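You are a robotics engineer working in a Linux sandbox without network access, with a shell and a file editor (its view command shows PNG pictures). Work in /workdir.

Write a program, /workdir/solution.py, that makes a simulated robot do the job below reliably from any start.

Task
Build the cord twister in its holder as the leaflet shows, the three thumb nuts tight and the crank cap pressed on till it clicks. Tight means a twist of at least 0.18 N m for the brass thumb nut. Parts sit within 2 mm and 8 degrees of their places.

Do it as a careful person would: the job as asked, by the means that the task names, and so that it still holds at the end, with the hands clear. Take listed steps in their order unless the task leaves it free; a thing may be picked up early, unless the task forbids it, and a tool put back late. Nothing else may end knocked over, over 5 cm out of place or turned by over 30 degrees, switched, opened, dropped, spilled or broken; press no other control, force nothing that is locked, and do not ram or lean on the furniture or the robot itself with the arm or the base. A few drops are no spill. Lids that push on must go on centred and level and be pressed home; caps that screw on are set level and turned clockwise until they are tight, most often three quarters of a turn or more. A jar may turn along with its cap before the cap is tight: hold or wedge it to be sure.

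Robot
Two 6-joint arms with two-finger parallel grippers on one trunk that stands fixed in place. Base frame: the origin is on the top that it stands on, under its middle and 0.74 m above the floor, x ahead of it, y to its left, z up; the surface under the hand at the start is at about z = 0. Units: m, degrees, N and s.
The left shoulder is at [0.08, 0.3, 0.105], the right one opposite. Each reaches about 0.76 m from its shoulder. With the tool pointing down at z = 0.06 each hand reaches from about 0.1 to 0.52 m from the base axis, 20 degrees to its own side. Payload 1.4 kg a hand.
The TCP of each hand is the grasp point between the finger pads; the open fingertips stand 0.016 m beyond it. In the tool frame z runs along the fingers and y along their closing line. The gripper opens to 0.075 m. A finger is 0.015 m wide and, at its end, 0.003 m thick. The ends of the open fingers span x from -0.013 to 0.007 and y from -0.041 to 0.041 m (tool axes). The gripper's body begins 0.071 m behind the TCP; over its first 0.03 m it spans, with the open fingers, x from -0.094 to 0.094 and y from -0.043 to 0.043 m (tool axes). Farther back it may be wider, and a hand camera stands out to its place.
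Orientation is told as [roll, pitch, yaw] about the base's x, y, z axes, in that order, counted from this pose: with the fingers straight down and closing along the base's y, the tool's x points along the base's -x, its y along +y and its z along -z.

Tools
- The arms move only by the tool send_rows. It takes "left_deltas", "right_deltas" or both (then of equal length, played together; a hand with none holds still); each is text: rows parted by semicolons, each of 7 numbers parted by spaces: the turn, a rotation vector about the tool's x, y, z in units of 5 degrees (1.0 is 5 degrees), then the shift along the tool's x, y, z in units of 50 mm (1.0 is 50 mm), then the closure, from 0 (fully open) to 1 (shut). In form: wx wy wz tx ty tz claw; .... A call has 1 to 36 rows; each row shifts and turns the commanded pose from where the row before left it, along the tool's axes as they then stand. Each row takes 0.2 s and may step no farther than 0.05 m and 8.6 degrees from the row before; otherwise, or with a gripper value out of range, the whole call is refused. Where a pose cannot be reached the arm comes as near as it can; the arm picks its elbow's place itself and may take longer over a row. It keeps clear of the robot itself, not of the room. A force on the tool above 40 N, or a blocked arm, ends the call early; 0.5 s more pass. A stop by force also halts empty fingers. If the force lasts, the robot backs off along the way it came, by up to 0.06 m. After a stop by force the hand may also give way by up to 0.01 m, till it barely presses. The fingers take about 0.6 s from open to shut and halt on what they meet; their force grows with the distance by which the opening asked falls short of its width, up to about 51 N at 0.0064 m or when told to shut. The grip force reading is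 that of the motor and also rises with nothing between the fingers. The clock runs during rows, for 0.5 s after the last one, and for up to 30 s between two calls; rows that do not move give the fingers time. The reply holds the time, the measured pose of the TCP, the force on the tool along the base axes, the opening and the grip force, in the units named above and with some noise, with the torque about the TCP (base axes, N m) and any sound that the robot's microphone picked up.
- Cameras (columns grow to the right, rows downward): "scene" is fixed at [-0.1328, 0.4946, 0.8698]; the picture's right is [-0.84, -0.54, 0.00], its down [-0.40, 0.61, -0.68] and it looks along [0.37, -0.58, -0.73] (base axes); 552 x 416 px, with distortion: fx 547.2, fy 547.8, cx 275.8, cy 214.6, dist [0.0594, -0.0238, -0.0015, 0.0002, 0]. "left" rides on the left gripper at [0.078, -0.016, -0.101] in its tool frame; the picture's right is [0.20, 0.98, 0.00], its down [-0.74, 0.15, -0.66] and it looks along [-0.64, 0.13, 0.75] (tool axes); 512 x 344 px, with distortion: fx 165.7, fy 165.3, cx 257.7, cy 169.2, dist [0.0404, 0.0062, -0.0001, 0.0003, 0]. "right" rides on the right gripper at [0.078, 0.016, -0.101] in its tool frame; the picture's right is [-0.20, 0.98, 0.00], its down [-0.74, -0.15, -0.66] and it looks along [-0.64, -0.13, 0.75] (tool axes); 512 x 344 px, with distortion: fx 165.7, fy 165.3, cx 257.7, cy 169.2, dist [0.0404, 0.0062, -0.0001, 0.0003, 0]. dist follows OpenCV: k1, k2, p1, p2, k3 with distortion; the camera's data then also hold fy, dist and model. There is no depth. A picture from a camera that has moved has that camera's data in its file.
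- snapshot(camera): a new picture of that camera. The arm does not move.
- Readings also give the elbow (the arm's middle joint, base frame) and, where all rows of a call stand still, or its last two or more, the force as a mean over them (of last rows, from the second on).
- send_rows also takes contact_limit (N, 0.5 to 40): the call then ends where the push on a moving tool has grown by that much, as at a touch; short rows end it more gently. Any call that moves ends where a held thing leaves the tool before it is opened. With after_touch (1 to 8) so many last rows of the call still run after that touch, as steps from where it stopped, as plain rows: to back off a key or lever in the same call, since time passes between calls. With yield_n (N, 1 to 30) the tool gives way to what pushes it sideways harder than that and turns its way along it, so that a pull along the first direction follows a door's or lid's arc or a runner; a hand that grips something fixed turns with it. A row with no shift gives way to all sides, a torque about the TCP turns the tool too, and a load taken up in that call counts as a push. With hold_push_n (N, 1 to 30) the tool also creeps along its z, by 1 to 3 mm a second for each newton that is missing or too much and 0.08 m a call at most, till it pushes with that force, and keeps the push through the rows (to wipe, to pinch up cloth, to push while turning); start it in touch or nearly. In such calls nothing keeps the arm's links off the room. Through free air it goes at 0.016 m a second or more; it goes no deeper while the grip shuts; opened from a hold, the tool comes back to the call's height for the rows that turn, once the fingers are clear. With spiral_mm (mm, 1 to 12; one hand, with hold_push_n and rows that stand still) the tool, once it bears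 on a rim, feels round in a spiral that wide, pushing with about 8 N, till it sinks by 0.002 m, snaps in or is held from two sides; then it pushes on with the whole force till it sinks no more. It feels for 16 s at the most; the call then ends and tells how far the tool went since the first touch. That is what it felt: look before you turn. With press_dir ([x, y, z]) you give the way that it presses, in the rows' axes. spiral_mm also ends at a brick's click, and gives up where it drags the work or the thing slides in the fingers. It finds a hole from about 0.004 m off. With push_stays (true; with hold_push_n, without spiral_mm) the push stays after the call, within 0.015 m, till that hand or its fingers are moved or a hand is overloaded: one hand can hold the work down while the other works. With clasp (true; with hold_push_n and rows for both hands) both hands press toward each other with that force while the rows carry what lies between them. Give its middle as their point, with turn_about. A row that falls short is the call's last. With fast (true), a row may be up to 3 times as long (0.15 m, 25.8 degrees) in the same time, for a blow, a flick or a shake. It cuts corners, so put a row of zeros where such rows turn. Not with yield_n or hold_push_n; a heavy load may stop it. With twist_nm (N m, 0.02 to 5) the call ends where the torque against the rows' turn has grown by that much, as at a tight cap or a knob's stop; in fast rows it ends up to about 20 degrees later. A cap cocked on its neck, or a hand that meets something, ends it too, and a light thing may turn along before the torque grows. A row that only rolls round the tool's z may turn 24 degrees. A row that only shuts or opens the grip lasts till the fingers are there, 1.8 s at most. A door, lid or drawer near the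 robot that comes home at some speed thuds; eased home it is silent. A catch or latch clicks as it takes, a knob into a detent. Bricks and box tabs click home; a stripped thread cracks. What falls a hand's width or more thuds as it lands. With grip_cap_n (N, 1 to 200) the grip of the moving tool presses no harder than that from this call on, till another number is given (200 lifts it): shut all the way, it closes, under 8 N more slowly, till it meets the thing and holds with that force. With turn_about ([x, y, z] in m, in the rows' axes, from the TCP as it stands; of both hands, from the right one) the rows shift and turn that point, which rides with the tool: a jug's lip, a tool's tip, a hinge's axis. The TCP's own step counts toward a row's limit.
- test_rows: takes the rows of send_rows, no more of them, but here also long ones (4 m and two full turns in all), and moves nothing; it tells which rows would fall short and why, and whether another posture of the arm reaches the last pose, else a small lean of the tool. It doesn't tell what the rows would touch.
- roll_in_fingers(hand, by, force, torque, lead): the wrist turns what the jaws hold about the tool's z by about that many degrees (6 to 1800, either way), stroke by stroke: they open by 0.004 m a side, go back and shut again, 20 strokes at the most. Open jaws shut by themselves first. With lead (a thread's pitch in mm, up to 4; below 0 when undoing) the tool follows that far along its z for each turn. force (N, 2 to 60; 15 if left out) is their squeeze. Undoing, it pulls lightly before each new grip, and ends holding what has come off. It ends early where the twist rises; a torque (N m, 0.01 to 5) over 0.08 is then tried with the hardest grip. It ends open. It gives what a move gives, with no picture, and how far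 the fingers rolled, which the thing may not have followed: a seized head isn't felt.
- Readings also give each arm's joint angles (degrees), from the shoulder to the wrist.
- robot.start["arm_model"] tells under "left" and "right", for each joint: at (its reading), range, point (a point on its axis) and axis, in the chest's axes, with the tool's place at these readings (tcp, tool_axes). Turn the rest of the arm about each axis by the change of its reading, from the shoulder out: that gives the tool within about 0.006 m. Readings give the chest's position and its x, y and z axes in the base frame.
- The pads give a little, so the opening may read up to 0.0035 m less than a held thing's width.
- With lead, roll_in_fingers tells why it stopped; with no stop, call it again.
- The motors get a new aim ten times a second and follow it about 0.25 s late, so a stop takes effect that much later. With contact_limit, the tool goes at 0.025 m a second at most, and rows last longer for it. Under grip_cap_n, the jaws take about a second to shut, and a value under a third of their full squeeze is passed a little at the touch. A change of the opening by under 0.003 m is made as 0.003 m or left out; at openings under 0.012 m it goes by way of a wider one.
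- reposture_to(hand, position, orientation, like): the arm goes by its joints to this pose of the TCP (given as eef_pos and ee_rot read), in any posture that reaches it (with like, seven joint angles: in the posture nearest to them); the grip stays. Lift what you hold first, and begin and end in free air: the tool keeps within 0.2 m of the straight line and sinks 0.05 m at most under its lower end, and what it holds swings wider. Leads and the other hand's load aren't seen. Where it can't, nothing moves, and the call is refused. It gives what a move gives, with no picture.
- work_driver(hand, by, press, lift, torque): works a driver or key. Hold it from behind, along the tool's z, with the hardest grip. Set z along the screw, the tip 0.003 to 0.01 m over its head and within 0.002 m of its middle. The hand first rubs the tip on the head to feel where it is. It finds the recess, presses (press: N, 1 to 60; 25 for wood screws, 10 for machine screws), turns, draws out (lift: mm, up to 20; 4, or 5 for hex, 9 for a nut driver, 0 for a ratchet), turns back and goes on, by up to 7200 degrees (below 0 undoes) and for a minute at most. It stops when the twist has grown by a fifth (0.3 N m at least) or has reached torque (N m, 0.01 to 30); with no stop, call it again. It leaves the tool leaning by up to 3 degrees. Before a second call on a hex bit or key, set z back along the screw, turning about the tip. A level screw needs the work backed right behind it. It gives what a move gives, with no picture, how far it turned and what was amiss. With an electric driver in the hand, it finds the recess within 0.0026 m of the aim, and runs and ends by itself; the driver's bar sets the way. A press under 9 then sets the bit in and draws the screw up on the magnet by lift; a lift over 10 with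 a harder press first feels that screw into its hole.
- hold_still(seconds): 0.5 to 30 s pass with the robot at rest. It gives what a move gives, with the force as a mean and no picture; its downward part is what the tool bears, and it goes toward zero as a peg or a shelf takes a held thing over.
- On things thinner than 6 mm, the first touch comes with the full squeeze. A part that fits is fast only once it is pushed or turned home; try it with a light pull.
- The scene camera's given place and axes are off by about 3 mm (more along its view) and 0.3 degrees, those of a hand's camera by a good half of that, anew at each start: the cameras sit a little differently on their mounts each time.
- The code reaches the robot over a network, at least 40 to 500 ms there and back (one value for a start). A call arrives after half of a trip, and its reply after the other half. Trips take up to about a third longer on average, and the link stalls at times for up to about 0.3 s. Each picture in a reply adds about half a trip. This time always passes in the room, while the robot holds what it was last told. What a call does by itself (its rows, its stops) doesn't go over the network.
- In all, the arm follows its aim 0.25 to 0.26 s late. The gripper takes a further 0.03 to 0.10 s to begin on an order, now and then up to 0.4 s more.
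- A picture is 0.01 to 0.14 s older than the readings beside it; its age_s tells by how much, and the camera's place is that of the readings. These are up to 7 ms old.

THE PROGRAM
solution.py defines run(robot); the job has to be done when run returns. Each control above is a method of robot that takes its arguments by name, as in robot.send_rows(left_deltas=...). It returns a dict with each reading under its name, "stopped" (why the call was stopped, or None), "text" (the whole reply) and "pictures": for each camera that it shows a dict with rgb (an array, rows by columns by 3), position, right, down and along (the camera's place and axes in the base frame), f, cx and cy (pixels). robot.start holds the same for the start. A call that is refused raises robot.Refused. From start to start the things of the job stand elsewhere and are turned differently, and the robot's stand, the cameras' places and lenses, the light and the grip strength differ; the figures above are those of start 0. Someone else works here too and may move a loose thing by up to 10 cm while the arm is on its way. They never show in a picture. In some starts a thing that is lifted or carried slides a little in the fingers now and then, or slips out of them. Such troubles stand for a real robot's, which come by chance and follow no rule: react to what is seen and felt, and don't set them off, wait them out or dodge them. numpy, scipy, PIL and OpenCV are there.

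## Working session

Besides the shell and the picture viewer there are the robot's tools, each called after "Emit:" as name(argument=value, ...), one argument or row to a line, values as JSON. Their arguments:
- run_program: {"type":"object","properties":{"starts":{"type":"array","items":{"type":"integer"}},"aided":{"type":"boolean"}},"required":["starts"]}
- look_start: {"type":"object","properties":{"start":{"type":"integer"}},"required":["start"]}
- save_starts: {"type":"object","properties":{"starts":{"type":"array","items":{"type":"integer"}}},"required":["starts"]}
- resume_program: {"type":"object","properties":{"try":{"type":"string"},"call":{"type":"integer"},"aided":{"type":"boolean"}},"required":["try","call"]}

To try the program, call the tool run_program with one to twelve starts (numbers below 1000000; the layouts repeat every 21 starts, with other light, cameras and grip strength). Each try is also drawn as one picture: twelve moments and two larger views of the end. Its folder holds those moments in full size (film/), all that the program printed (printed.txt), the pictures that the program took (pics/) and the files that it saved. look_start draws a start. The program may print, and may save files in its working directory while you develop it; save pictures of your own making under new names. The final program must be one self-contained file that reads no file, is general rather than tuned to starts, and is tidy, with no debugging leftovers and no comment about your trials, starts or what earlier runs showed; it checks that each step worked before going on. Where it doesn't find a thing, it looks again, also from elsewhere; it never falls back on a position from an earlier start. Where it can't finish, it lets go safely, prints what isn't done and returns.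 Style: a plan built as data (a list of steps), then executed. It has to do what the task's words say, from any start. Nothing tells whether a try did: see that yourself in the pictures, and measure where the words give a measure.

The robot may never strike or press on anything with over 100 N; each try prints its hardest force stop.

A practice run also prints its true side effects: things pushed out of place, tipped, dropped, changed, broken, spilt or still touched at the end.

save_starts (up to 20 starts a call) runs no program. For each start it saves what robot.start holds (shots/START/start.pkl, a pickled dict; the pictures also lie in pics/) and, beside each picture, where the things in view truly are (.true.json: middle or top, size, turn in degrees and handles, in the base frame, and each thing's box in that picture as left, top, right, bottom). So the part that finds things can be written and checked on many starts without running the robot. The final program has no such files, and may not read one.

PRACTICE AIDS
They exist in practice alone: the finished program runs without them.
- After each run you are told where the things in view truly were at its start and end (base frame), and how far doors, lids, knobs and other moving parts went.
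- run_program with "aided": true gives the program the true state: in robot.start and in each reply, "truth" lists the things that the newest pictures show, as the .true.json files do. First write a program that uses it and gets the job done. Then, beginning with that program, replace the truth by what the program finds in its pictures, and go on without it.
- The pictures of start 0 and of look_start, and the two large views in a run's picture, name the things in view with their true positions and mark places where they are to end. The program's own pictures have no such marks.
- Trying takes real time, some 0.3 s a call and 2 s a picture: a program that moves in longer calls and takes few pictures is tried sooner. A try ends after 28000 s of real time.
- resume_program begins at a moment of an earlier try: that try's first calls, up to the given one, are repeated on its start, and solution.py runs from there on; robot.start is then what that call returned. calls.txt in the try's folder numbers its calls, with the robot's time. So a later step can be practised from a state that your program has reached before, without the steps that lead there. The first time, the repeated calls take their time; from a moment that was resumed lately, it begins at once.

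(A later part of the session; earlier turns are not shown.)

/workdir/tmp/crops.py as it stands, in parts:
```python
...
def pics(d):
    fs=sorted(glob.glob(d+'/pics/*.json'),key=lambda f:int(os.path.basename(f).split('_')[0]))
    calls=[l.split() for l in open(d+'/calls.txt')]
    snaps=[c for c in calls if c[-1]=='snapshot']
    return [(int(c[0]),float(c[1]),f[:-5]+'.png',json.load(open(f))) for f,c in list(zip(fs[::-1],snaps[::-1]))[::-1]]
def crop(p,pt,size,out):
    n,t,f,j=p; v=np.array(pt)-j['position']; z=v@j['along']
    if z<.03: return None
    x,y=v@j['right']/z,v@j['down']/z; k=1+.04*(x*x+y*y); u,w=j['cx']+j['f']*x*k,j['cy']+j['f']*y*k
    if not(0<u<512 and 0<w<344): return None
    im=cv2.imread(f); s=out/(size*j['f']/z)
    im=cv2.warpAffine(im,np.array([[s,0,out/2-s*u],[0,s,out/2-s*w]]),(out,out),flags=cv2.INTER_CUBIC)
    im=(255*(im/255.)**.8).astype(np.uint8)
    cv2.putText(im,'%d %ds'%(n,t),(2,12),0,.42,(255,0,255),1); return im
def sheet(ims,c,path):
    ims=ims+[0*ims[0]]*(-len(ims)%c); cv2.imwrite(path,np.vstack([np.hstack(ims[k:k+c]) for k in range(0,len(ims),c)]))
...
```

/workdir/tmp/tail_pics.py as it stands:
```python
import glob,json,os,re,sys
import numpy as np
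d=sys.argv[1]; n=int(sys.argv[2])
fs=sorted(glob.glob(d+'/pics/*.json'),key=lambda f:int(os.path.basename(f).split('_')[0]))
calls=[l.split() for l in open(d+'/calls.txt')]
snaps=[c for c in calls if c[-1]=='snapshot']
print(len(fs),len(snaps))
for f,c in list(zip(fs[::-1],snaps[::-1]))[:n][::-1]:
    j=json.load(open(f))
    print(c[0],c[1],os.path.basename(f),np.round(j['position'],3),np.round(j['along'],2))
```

View /workdir/tmp/a.png

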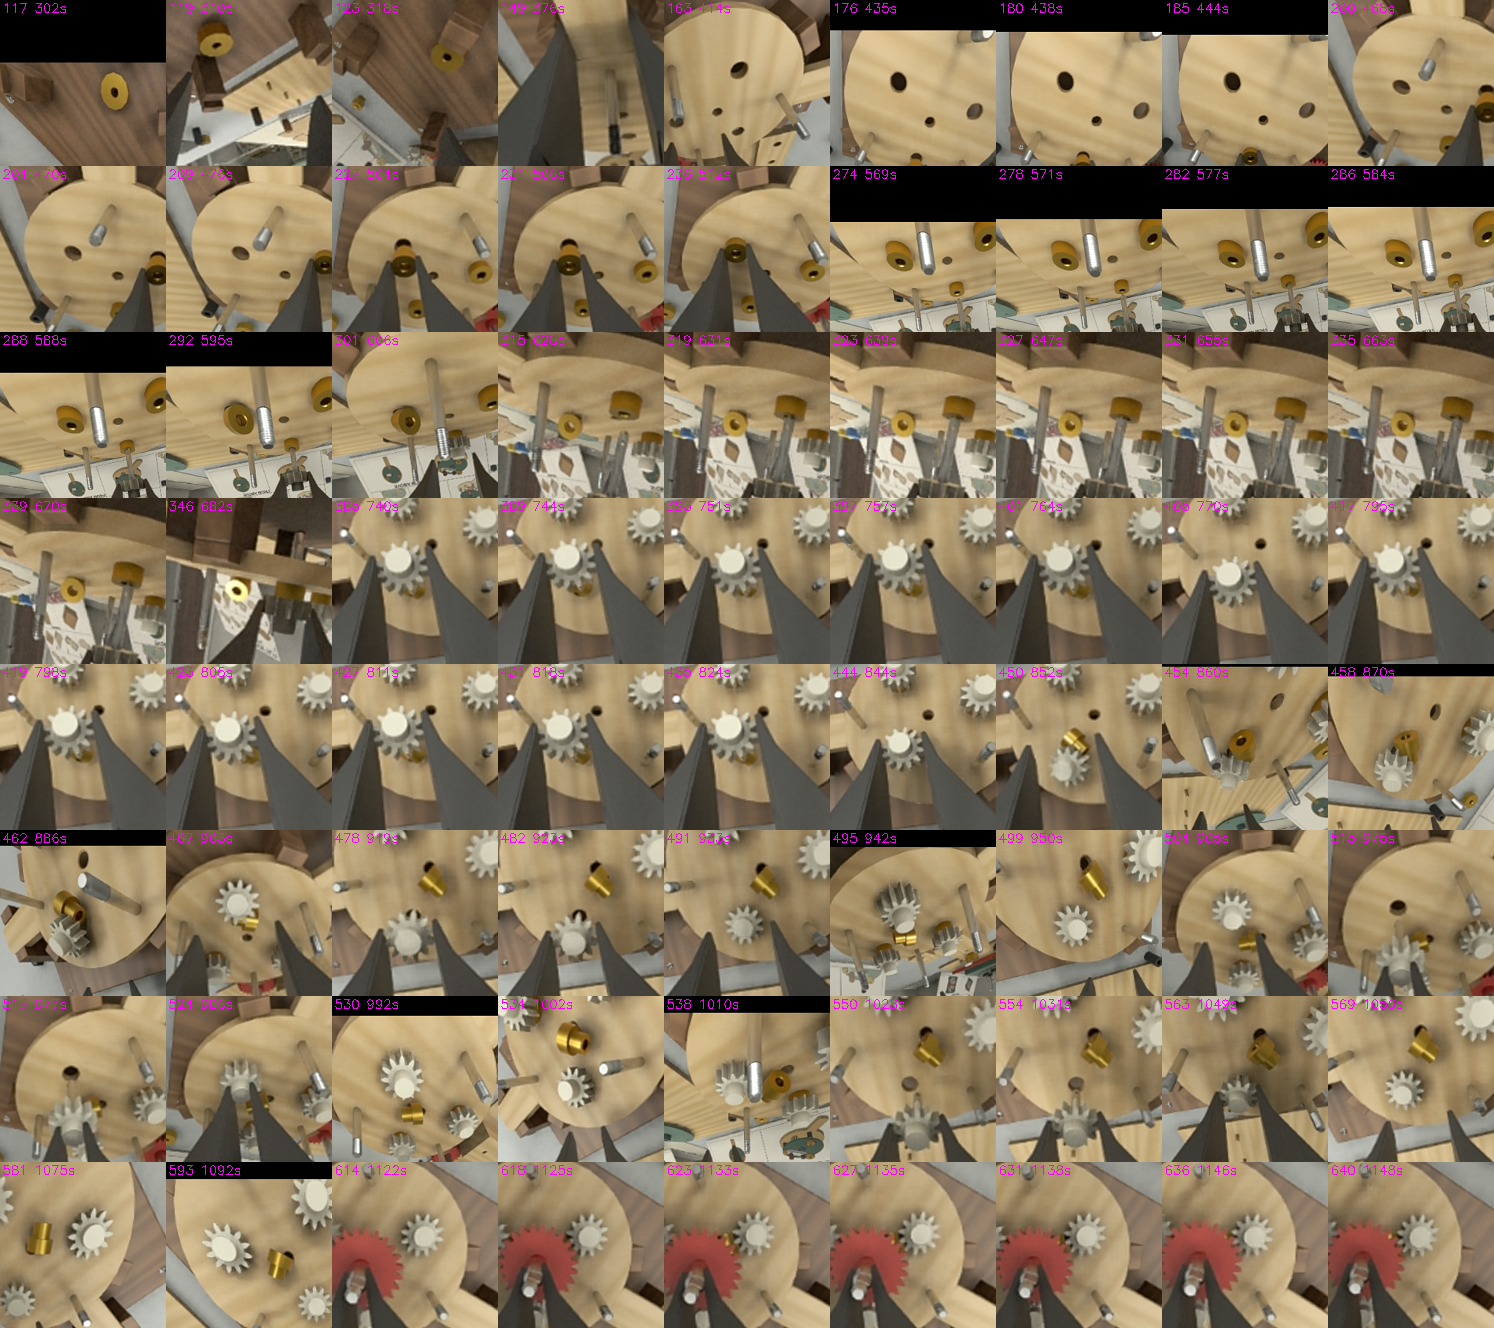

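```bash
cd /workdir; python3 tmp/crops.py runs/051_start162 "(0.328,-0.19,0.062)" 0.07 "(500,632)" 0.3 214 28 tmp/a.png; sed -n 225,302p runs/051_start162/calls.txt | tr '\n' ';'
```

```text
23
225 497.5 s send_rows;226 504.2 s send_rows;227 504.3 s snapshot;228 505.3 s send_rows;229 505.4 s snapshot;230 506.4 s send_rows;231 506.5 s snapshot;232 508.9 s send_rows;233 509.0 s snapshot;234 510.6 s send_rows;235 512.6 s send_rows;236 512.6 s snapshot;237 513.6 s send_rows;238 514.6 s send_rows;239 516.1 s send_rows;240 516.2 s snapshot;241 522.1 s send_rows;242 523.5 s send_rows;243 523.5 s snapshot;244 524.7 s send_rows;245 525.9 s send_rows;246 526.7 s send_rows;247 527.4 s send_rows;248 528.2 s send_rows;249 529.2 s send_rows;250 530.7 s send_rows;251 534.3 s send_rows;252 534.4 s snapshot;253 535.9 s send_rows;254 537.1 s send_rows;255 537.8 s send_rows;256 538.8 s send_rows;257 540.4 s send_rows;258 540.4 s snapshot;259 542.8 s send_rows;260 542.8 s snapshot;261 549.2 s send_rows;262 549.2 s snapshot;263 556.0 s send_rows;264 556.8 s send_rows;265 556.9 s snapshot;266 558.1 s send_rows;267 559.3 s send_rows;268 560.0 s send_rows;269 560.8 s send_rows;270 561.5 s send_rows;271 562.5 s send_rows;272 563.9 s send_rows;273 569.2 s send_rows;274 569.2 s snapshot;275 570.3 s send_rows;276 570.4 s snapshot;277 571.4 s send_rows;278 571.5 s snapshot;279 573.9 s send_rows;280 574.0 s snapshot;281 577.4 s send_rows;282 577.4 s snapshot;283 581.0 s send_rows;284 581.1 s snapshot;285 584.5 s send_rows;286 584.6 s snapshot;287 588.0 s send_rows;288 588.1 s snapshot;289 591.5 s send_rows;290 591.6 s snapshot;291 595.0 s send_rows;292 595.0 s snapshot;293 596.7 s send_rows;294 598.4 s send_rows;295 600.2 s send_rows;296 602.7 s send_rows;297 602.8 s snapshot;298 603.8 s send_rows;299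 604.8 s send_rows;300 606.3 s send_rows;301 606.4 s snapshot;302 610.0 s send_rows;# NOTES (dev only)
```

View /workdir/tmp/a.png

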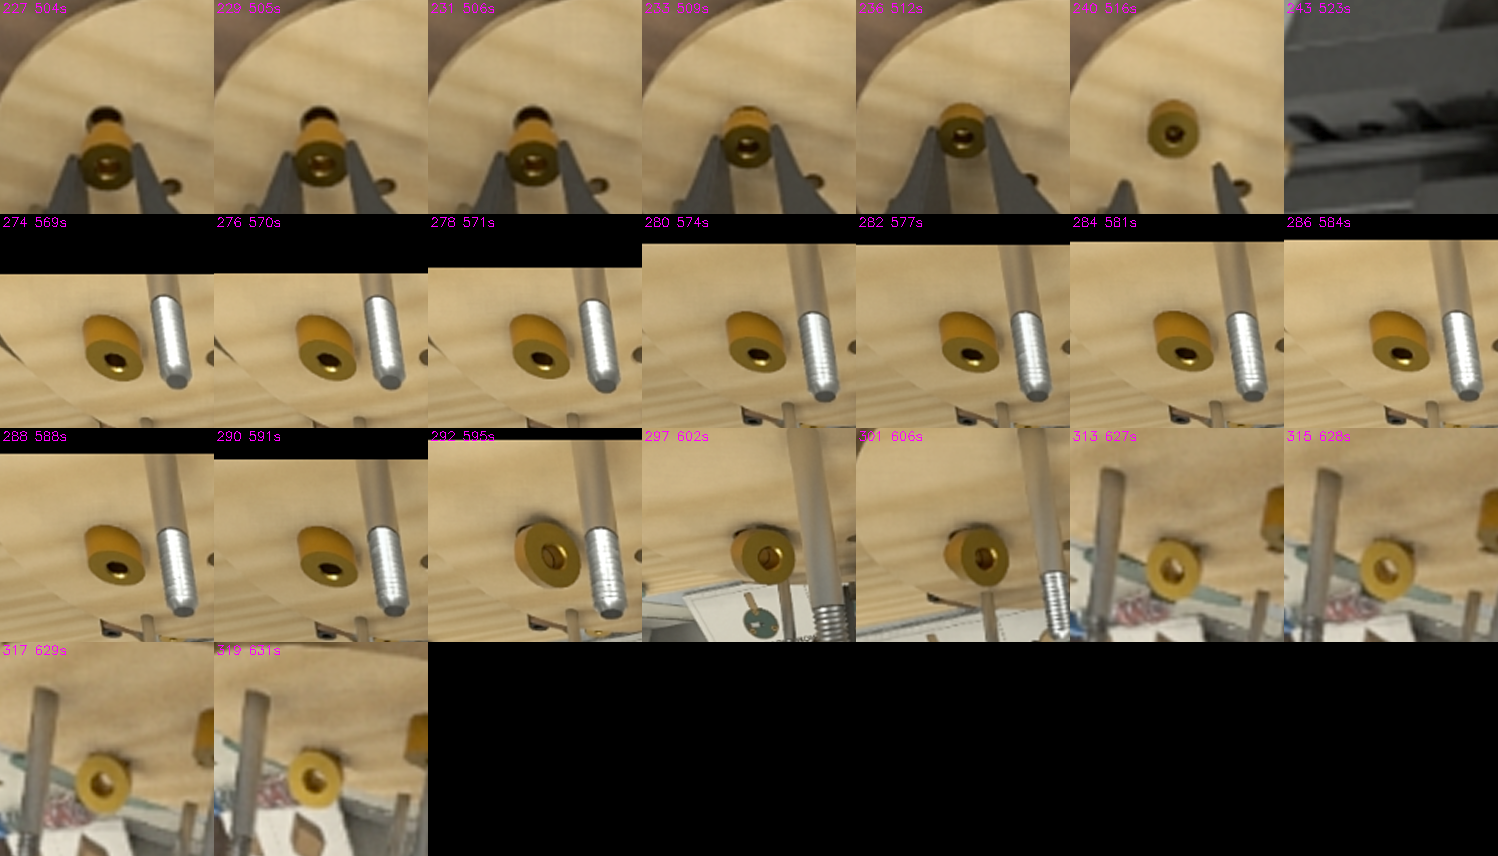

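```bash
cd /workdir; python3 tmp/crops.py runs/051_start148 "(0.373,-0.101,0.085)" 0.11 "(900,1330)" 0.22 187 48 tmp/a.png; python3 tmp/crops.py runs/051_start167 "(0.31,-0.06,0.055)" 0.3 "(420,971)" 0.4 250 30 tmp/b.png; python3 tmp/tail_pics.py runs/051_start167 50 | cut -c1-90
```

```text
63
16
96 93
94 284.3 121_right.json [ 0.228 -0.056  0.123] [-0.71  0.7  -0.11]
96 295.0 124_right.json [ 0.056 -0.184  0.189] [ 0.33  0.52 -0.79]
98 300.9 126_right.json [-0.098 -0.189  0.112] [ 0.94  0.3  -0.14]
100 307.9 128_right.json [0.187 0.023 0.113] [ 0.79 -0.61 -0.01]
102 313.1 131_right.json [ 0.185 -0.117  0.119] [ 0.85  0.52 -0.07]
104 317.1 133_right.json [ 0.177 -0.177  0.124] [ 0.89  0.46 -0.03]
107 335.1 137_right.json [ 0.166 -0.038  0.191] [ 0.74 -0.1  -0.66]
115 351.2 146_left.json [ 0.356 -0.075  0.185] [ 0.13  0.58 -0.8 ]
117 357.3 148_left.json [0.261 0.035 0.135] [ 0.82 -0.51 -0.25]
119 361.9 150_left.json [0.432 0.051 0.145] [-0.42 -0.82 -0.38]
121 368.0 152_left.json [ 0.237 -0.079  0.144] [ 0.94  0.05 -0.33]
124 391.5 156_left.json [ 0.305 -0.057  0.169] [ 0.22  0.63 -0.75]
131 404.0 163_left.json [0.287 0.177 0.186] [ 0.62 -0.08 -0.78]
137 412.5 170_left.json [0.292 0.177 0.208] [ 0.59 -0.07 -0.8 ]
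140 423.2 173_left.json [0.38  0.073 0.166] [ 0.09 -0.72 -0.69]
149 440.8 183_left.json [0.066 0.188 0.135] [ 0.69  0.23 -0.68]
155 449.4 189_left.json [0.068 0.188 0.156] [ 0.67  0.23 -0.7 ]
159 457.9 194_right.json [ 0.165 -0.039  0.179] [ 0.73 -0.11 -0.68]
176 527.5 213_right.json [ 0.159 -0.043  0.164] [ 0.79 -0.09 -0.6 ]
193 597.5 232_right.json [ 0.159 -0.044  0.162] [ 0.8  -0.08 -0.59]
209 665.2 250_right.json [ 0.16  -0.046  0.158] [ 0.82 -0.07 -0.57]
227 739.5 270_right.json [ 0.271 -0.027  0.206] [ 0.35 -0.52 -0.78]
229 747.0 272_right.json [ 0.336 -0.184  0.162] [-0.02  0.99 -0.1 ]
231 750.9 274_right.json [ 0.416 -0.099  0.182] [-0.6   0.7  -0.39]
233 758.7 277_right.json [0.394 0.179 0.207] [-0.32  0.56 -0.76]
235 767.3 279_right.json [0.268 0.254 0.155] [ 0.87 -0.41 -0.28]
238 779.4 282_left.json [0.415 0.365 0.154] [ 0.19 -0.94 -0.28]
242 795.1 286_right.json [ 0.395 -0.148  0.203] [-0.2   0.62 -0.76]
252 812.5 297_right.json [ 0.353 -0.088  0.208] [-0.48  0.45 -0.75]
254 818.2 299_right.json [ 0.213 -0.029  0.167] [ 0.83  0.44 -0.34]
256 823.4 301_right.json [0.237 0.068 0.158] [ 0.72 -0.67 -0.17]
259 836.3 304_left.json [0.505 0.38  0.199] [ 0.26 -0.37 -0.89]
261 842.1 307_left.json [0.438 0.289 0.135] [ 0.89  0.37 -0.26]
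263 847.1 309_left.json [0.535 0.214 0.144] [-0.12  0.93 -0.34]
265 857.1 311_left.json [0.48  0.403 0.203] [ 0.48 -0.43 -0.76]
267 863.3 313_left.json [0.489 0.259 0.135] [ 0.36  0.9  -0.23]
269 867.2 315_left.json [0.564 0.235 0.172] [-0.19  0.95 -0.25]
271 873.4 317_left.json [0.445 0.111 0.192] [-0.06  0.81 -0.58]
273 879.4 319_left.json [0.309 0.186 0.14 ] [ 0.97 -0.01 -0.24]
275 885.7 321_left.json [0.451 0.295 0.143] [-0.16 -0.9  -0.4 ]
277 893.1 324_left.json [0.313 0.229 0.187] [-0.07 -0.78 -0.62]
279 900.5 326_left.json [0.251 0.078 0.144] [ 0.69  0.69 -0.23]
281 905.0 328_left.json [0.386 0.078 0.192] [-0.13  0.81 -0.57]
284 915.0 331_left.json [0.164 0.138 0.201] [ 0.7   0.08 -0.71]
294 930.5 341_left.json [0.249 0.156 0.205] [ 0.72 -0.3  -0.62]
296 935.0 343_left.json [0.35  0.259 0.157] [ 0.09 -0.97 -0.24]
298 942.1 346_left.json [0.314 0.043 0.204] [ 0.28  0.85 -0.45]
300 950.2 348_left.json [0.381 0.323 0.16 ] [ 0.68 -0.07 -0.73]
302 957.6 350_left.json [0.497 0.258 0.122] [-0.34  0.88 -0.32]
304 964.8 352_left.json [0.336 0.371 0.11 ] [ 0.94 -0.18 -0.29]
```

View /workdir/tmp/a.png

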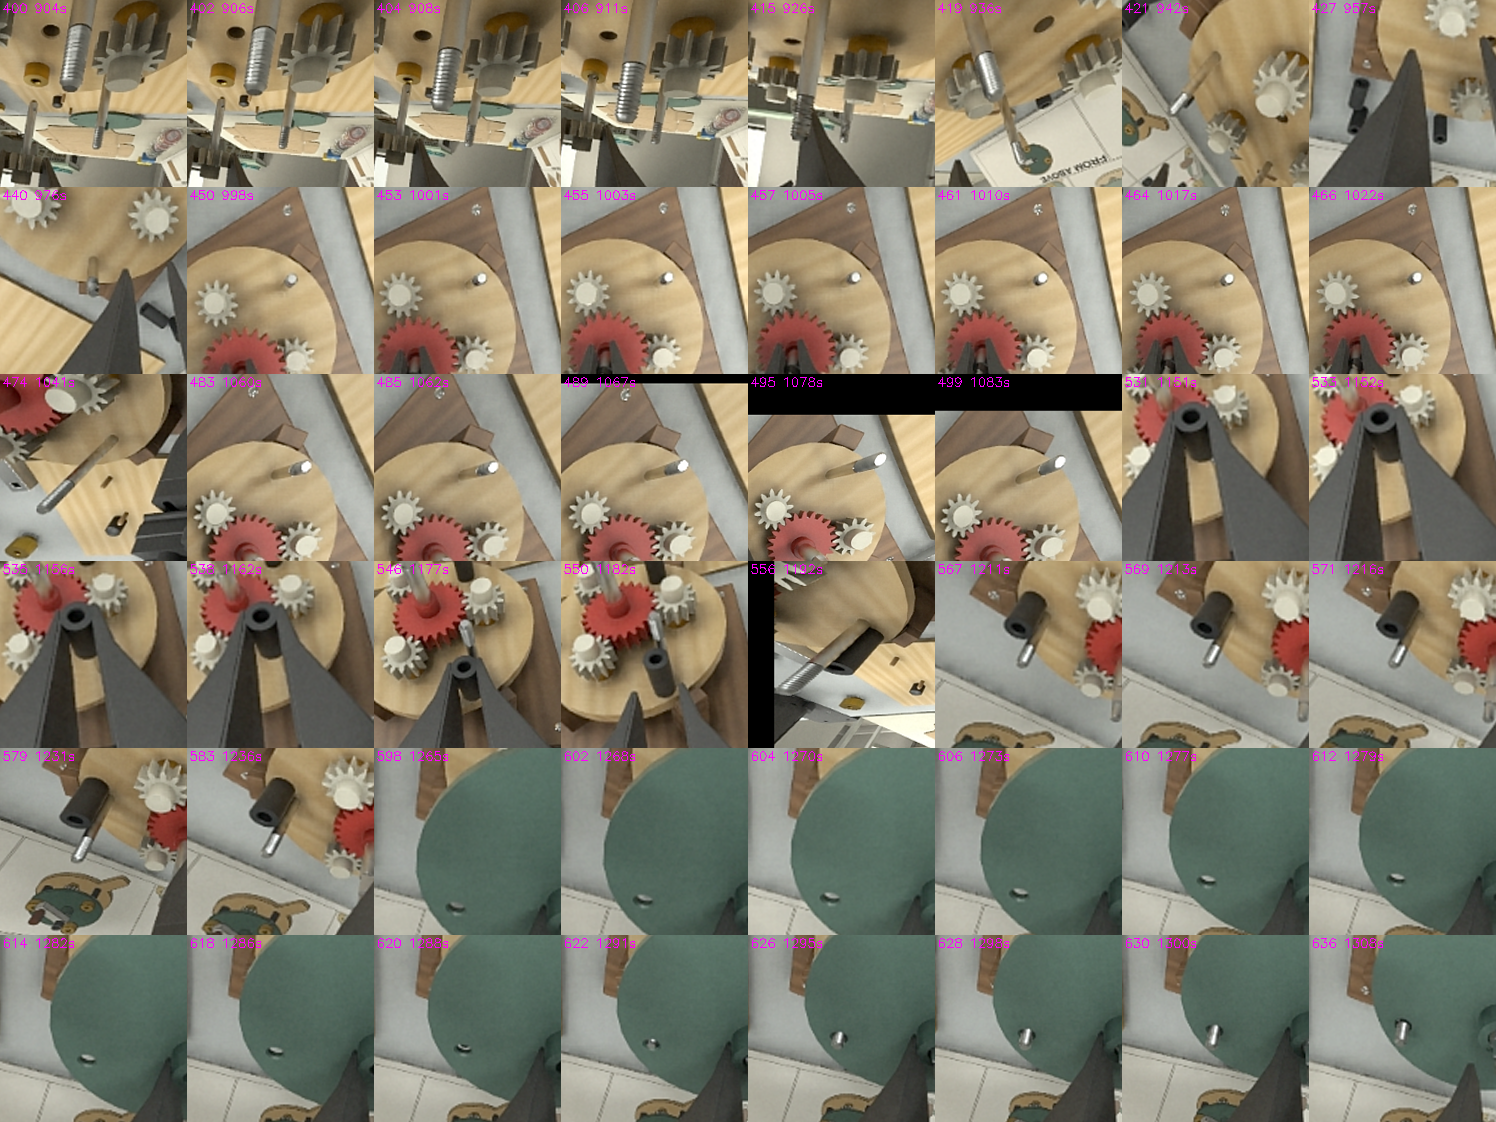

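View /workdir/tmp/b.png

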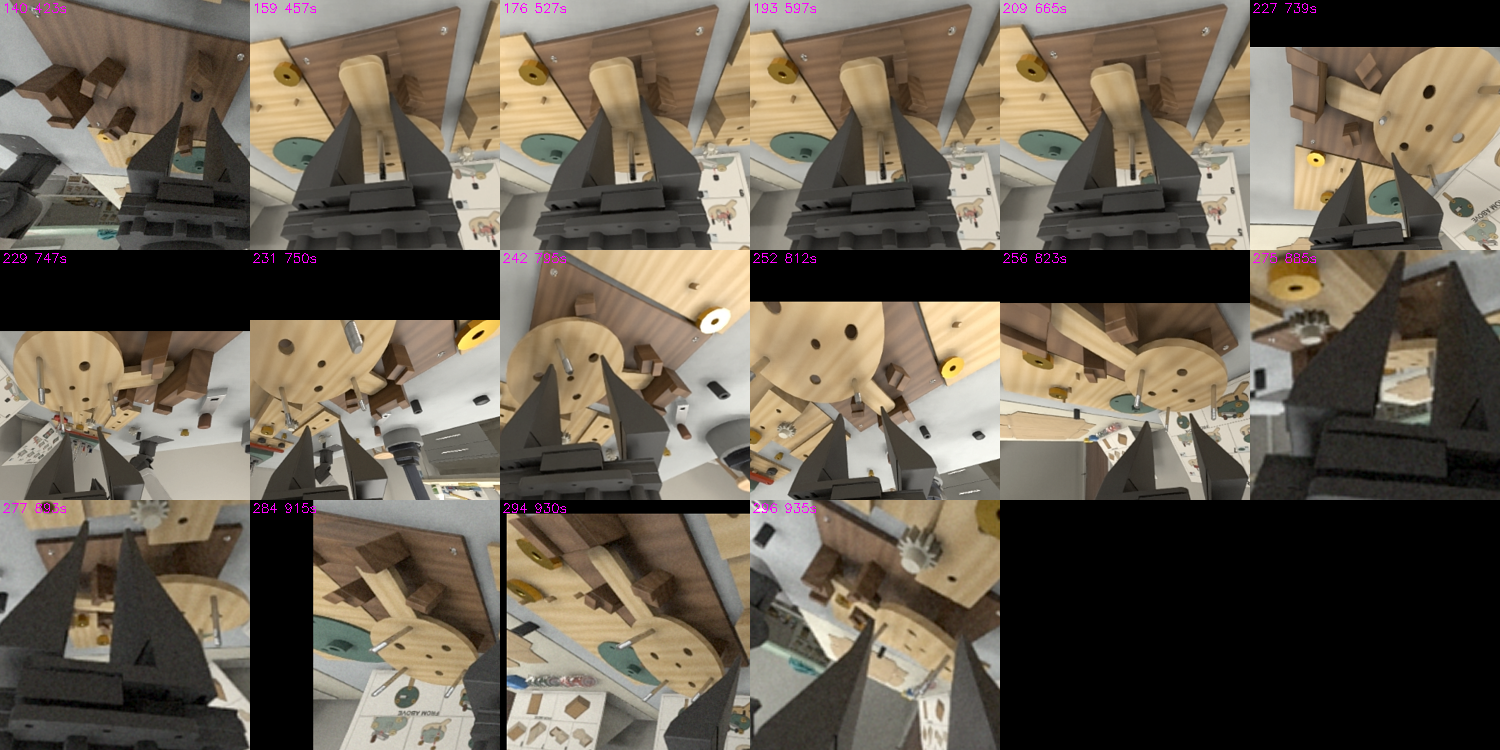

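```bash
cd /workdir; cat > tmp/full.py <<'E'
import sys;sys.path.insert(0,'/workdir/tmp')
from crops import *
d=sys.argv[1]; calls=eval(sys.argv[2]); box=eval(sys.argv[3]); s=float(sys.argv[4]); P={p[0]:p for p in pics(d)}; ims=[]
for c in calls:
    if c not in P: continue
    im=cv2.imread(P[c][2])[box[1]:box[3],box[0]:box[2]]; im=cv2.resize((255*(im/255.)**.75).astype(np.uint8),None,fx=s,fy=s,interpolation=cv2.INTER_CUBIC)
    cv2.putText(im,'%d %ds'%P[c][:2],(2,12),0,.45,(255,0,255),1); ims.append(im); print(c,P[c][1],P[c][3]['position'],P[c][3]['along'])
sheet(ims,1540//ims[0].shape[1],sys.argv[5])
E
python3 tmp/full.py runs/051_start148 "range(518,551)" "(190,70,330,220)" 2.2 tmp/a.png; python3 tmp/full.py runs/051_start167 "[*range(70,94),107,159,176,193,209,227]" "(0,0,512,344)" 1 tmp/b.png; sed -n '70,94p;156,228p' runs/051_start167/calls.txt | tr '\n' ';' | sed 's/ s send_rows//g'
```

```text
520 1132.1 [0.1328, -0.086, 0.118] [-0.027, 0.8986, -0.4379]
529 1149.0 [0.388, -0.1866, 0.2521] [-0.1578, 0.4738, -0.8664]
531 1151.1 [0.392, -0.1878, 0.256] [-0.1595, 0.4732, -0.8664]
533 1152.9 [0.393, -0.1882, 0.2554] [-0.1602, 0.473, -0.8663]
535 1156.2 [0.3928, -0.1871, 0.2472] [-0.1552, 0.4586, -0.875]
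538 1162.2 [0.3916, -0.1892, 0.2457] [-0.1555, 0.4721, -0.8678]
540 1166.3 [0.3917, -0.1872, 0.2369] [-0.1669, 0.4379, -0.8834]
546 1177.6 [0.3898, -0.1921, 0.1994] [-0.1574, 0.4655, -0.8709]
550 1182.3 [0.3934, -0.2219, 0.2075] [-0.161, 0.478, -0.8635]
71 173.2 [0.357, 0.0044, 0.1943] [-0.4404, -0.5311, -0.7239]
73 180.8 [0.2508, -0.1027, 0.122] [0.8427, 0.5349, 0.0608]
76 220.1 [0.2913, -0.1372, 0.1633] [0.8839, -0.1403, -0.446]
78 226.2 [0.3981, -0.2747, 0.1105] [0.1828, 0.9748, -0.128]
80 233.2 [0.273, -0.24, 0.1053] [0.7894, 0.6081, -0.084]
82 240.3 [0.4542, -0.0917, 0.1934] [-0.2796, -0.6022, -0.7478]
84 248.2 [0.3122, 0.1175, 0.1959] [0.3247, -0.497, -0.8046]
86 255.0 [0.3196, 0.0046, 0.1304] [0.3743, 0.9093, -0.1816]
88 263.8 [0.4325, 0.1165, 0.1896] [-0.4218, 0.6675, -0.6136]
90 271.7 [0.2911, 0.2036, 0.13] [0.98, 0.1743, -0.0966]
92 279.0 [0.1006, 0.0252, 0.1899] [0.3794, 0.3878, -0.84]
107 335.1 [0.1655, -0.0385, 0.1914] [0.7419, -0.0995, -0.6631]
159 457.9 [0.1653, -0.0387, 0.1786] [0.7296, -0.1091, -0.6751]
176 527.5 [0.1592, -0.0427, 0.1645] [0.7915, -0.0893, -0.6046]
193 597.5 [0.1586, -0.0439, 0.1617] [0.8034, -0.082, -0.5898]
209 665.2 [0.1598, -0.0459, 0.1583] [0.822, -0.0696, -0.5652]
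227 739.5 [0.2712, -0.0273, 0.2061] [0.3453, -0.5178, -0.7827]
70 172.8;71 173.2 s snapshot;72 180.4;73 180.8 s snapshot;74 216.0;75 219.6;76 220.1 s snapshot;77 225.8;78 226.2 s snapshot;79 232.8;80 233.2 s snapshot;81 239.9;82 240.3 s snapshot;83 247.8;84 248.2 s snapshot;85 254.5;86 255.0 s snapshot;87 263.3;88 263.8 s snapshot;89 271.2;90 271.7 s snapshot;91 278.6;92 279.0 s snapshot;93 283.9;94 284.3 s snapshot;156 450.8;157 454.1;158 457.4;159 457.9 s snapshot;160 459.5;161 461.0;162 462.6;163 468.3;164 474.1;165 482.3;166 486.1;167 491.9;168 500.0;169 503.8;170 509.6;171 517.8;172 521.5;173 522.7;174 525.8;175 527.1;176 527.5 s snapshot;177 529.4;178 530.9;179 532.4;180 538.2;181 543.9;182 552.1;183 555.9;184 561.7;185 569.9;186 573.6;187 579.4;188 587.6;189 591.3;190 592.5;191 595.6;192 597.0;193 597.5 s snapshot;194 599.3;195 600.9;196 602.4;197 608.2;198 614.0;199 622.1;200 625.9;201 631.7;202 639.9;203 643.7;204 649.4;205 657.6;206 661.4;207 662.5;208 664.8;209 665.2 s snapshot;210 667.0;211 668.6;212 670.1;213 675.9;214 681.6;215 689.8;216 693.5;217 699.3;218 707.5;219 711.3;220 717.0;221 725.2;222 728.9;223 730.6;224 732.0;225 733.9;226 739.1;227 739.5 s snapshot;228 746.6;
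```

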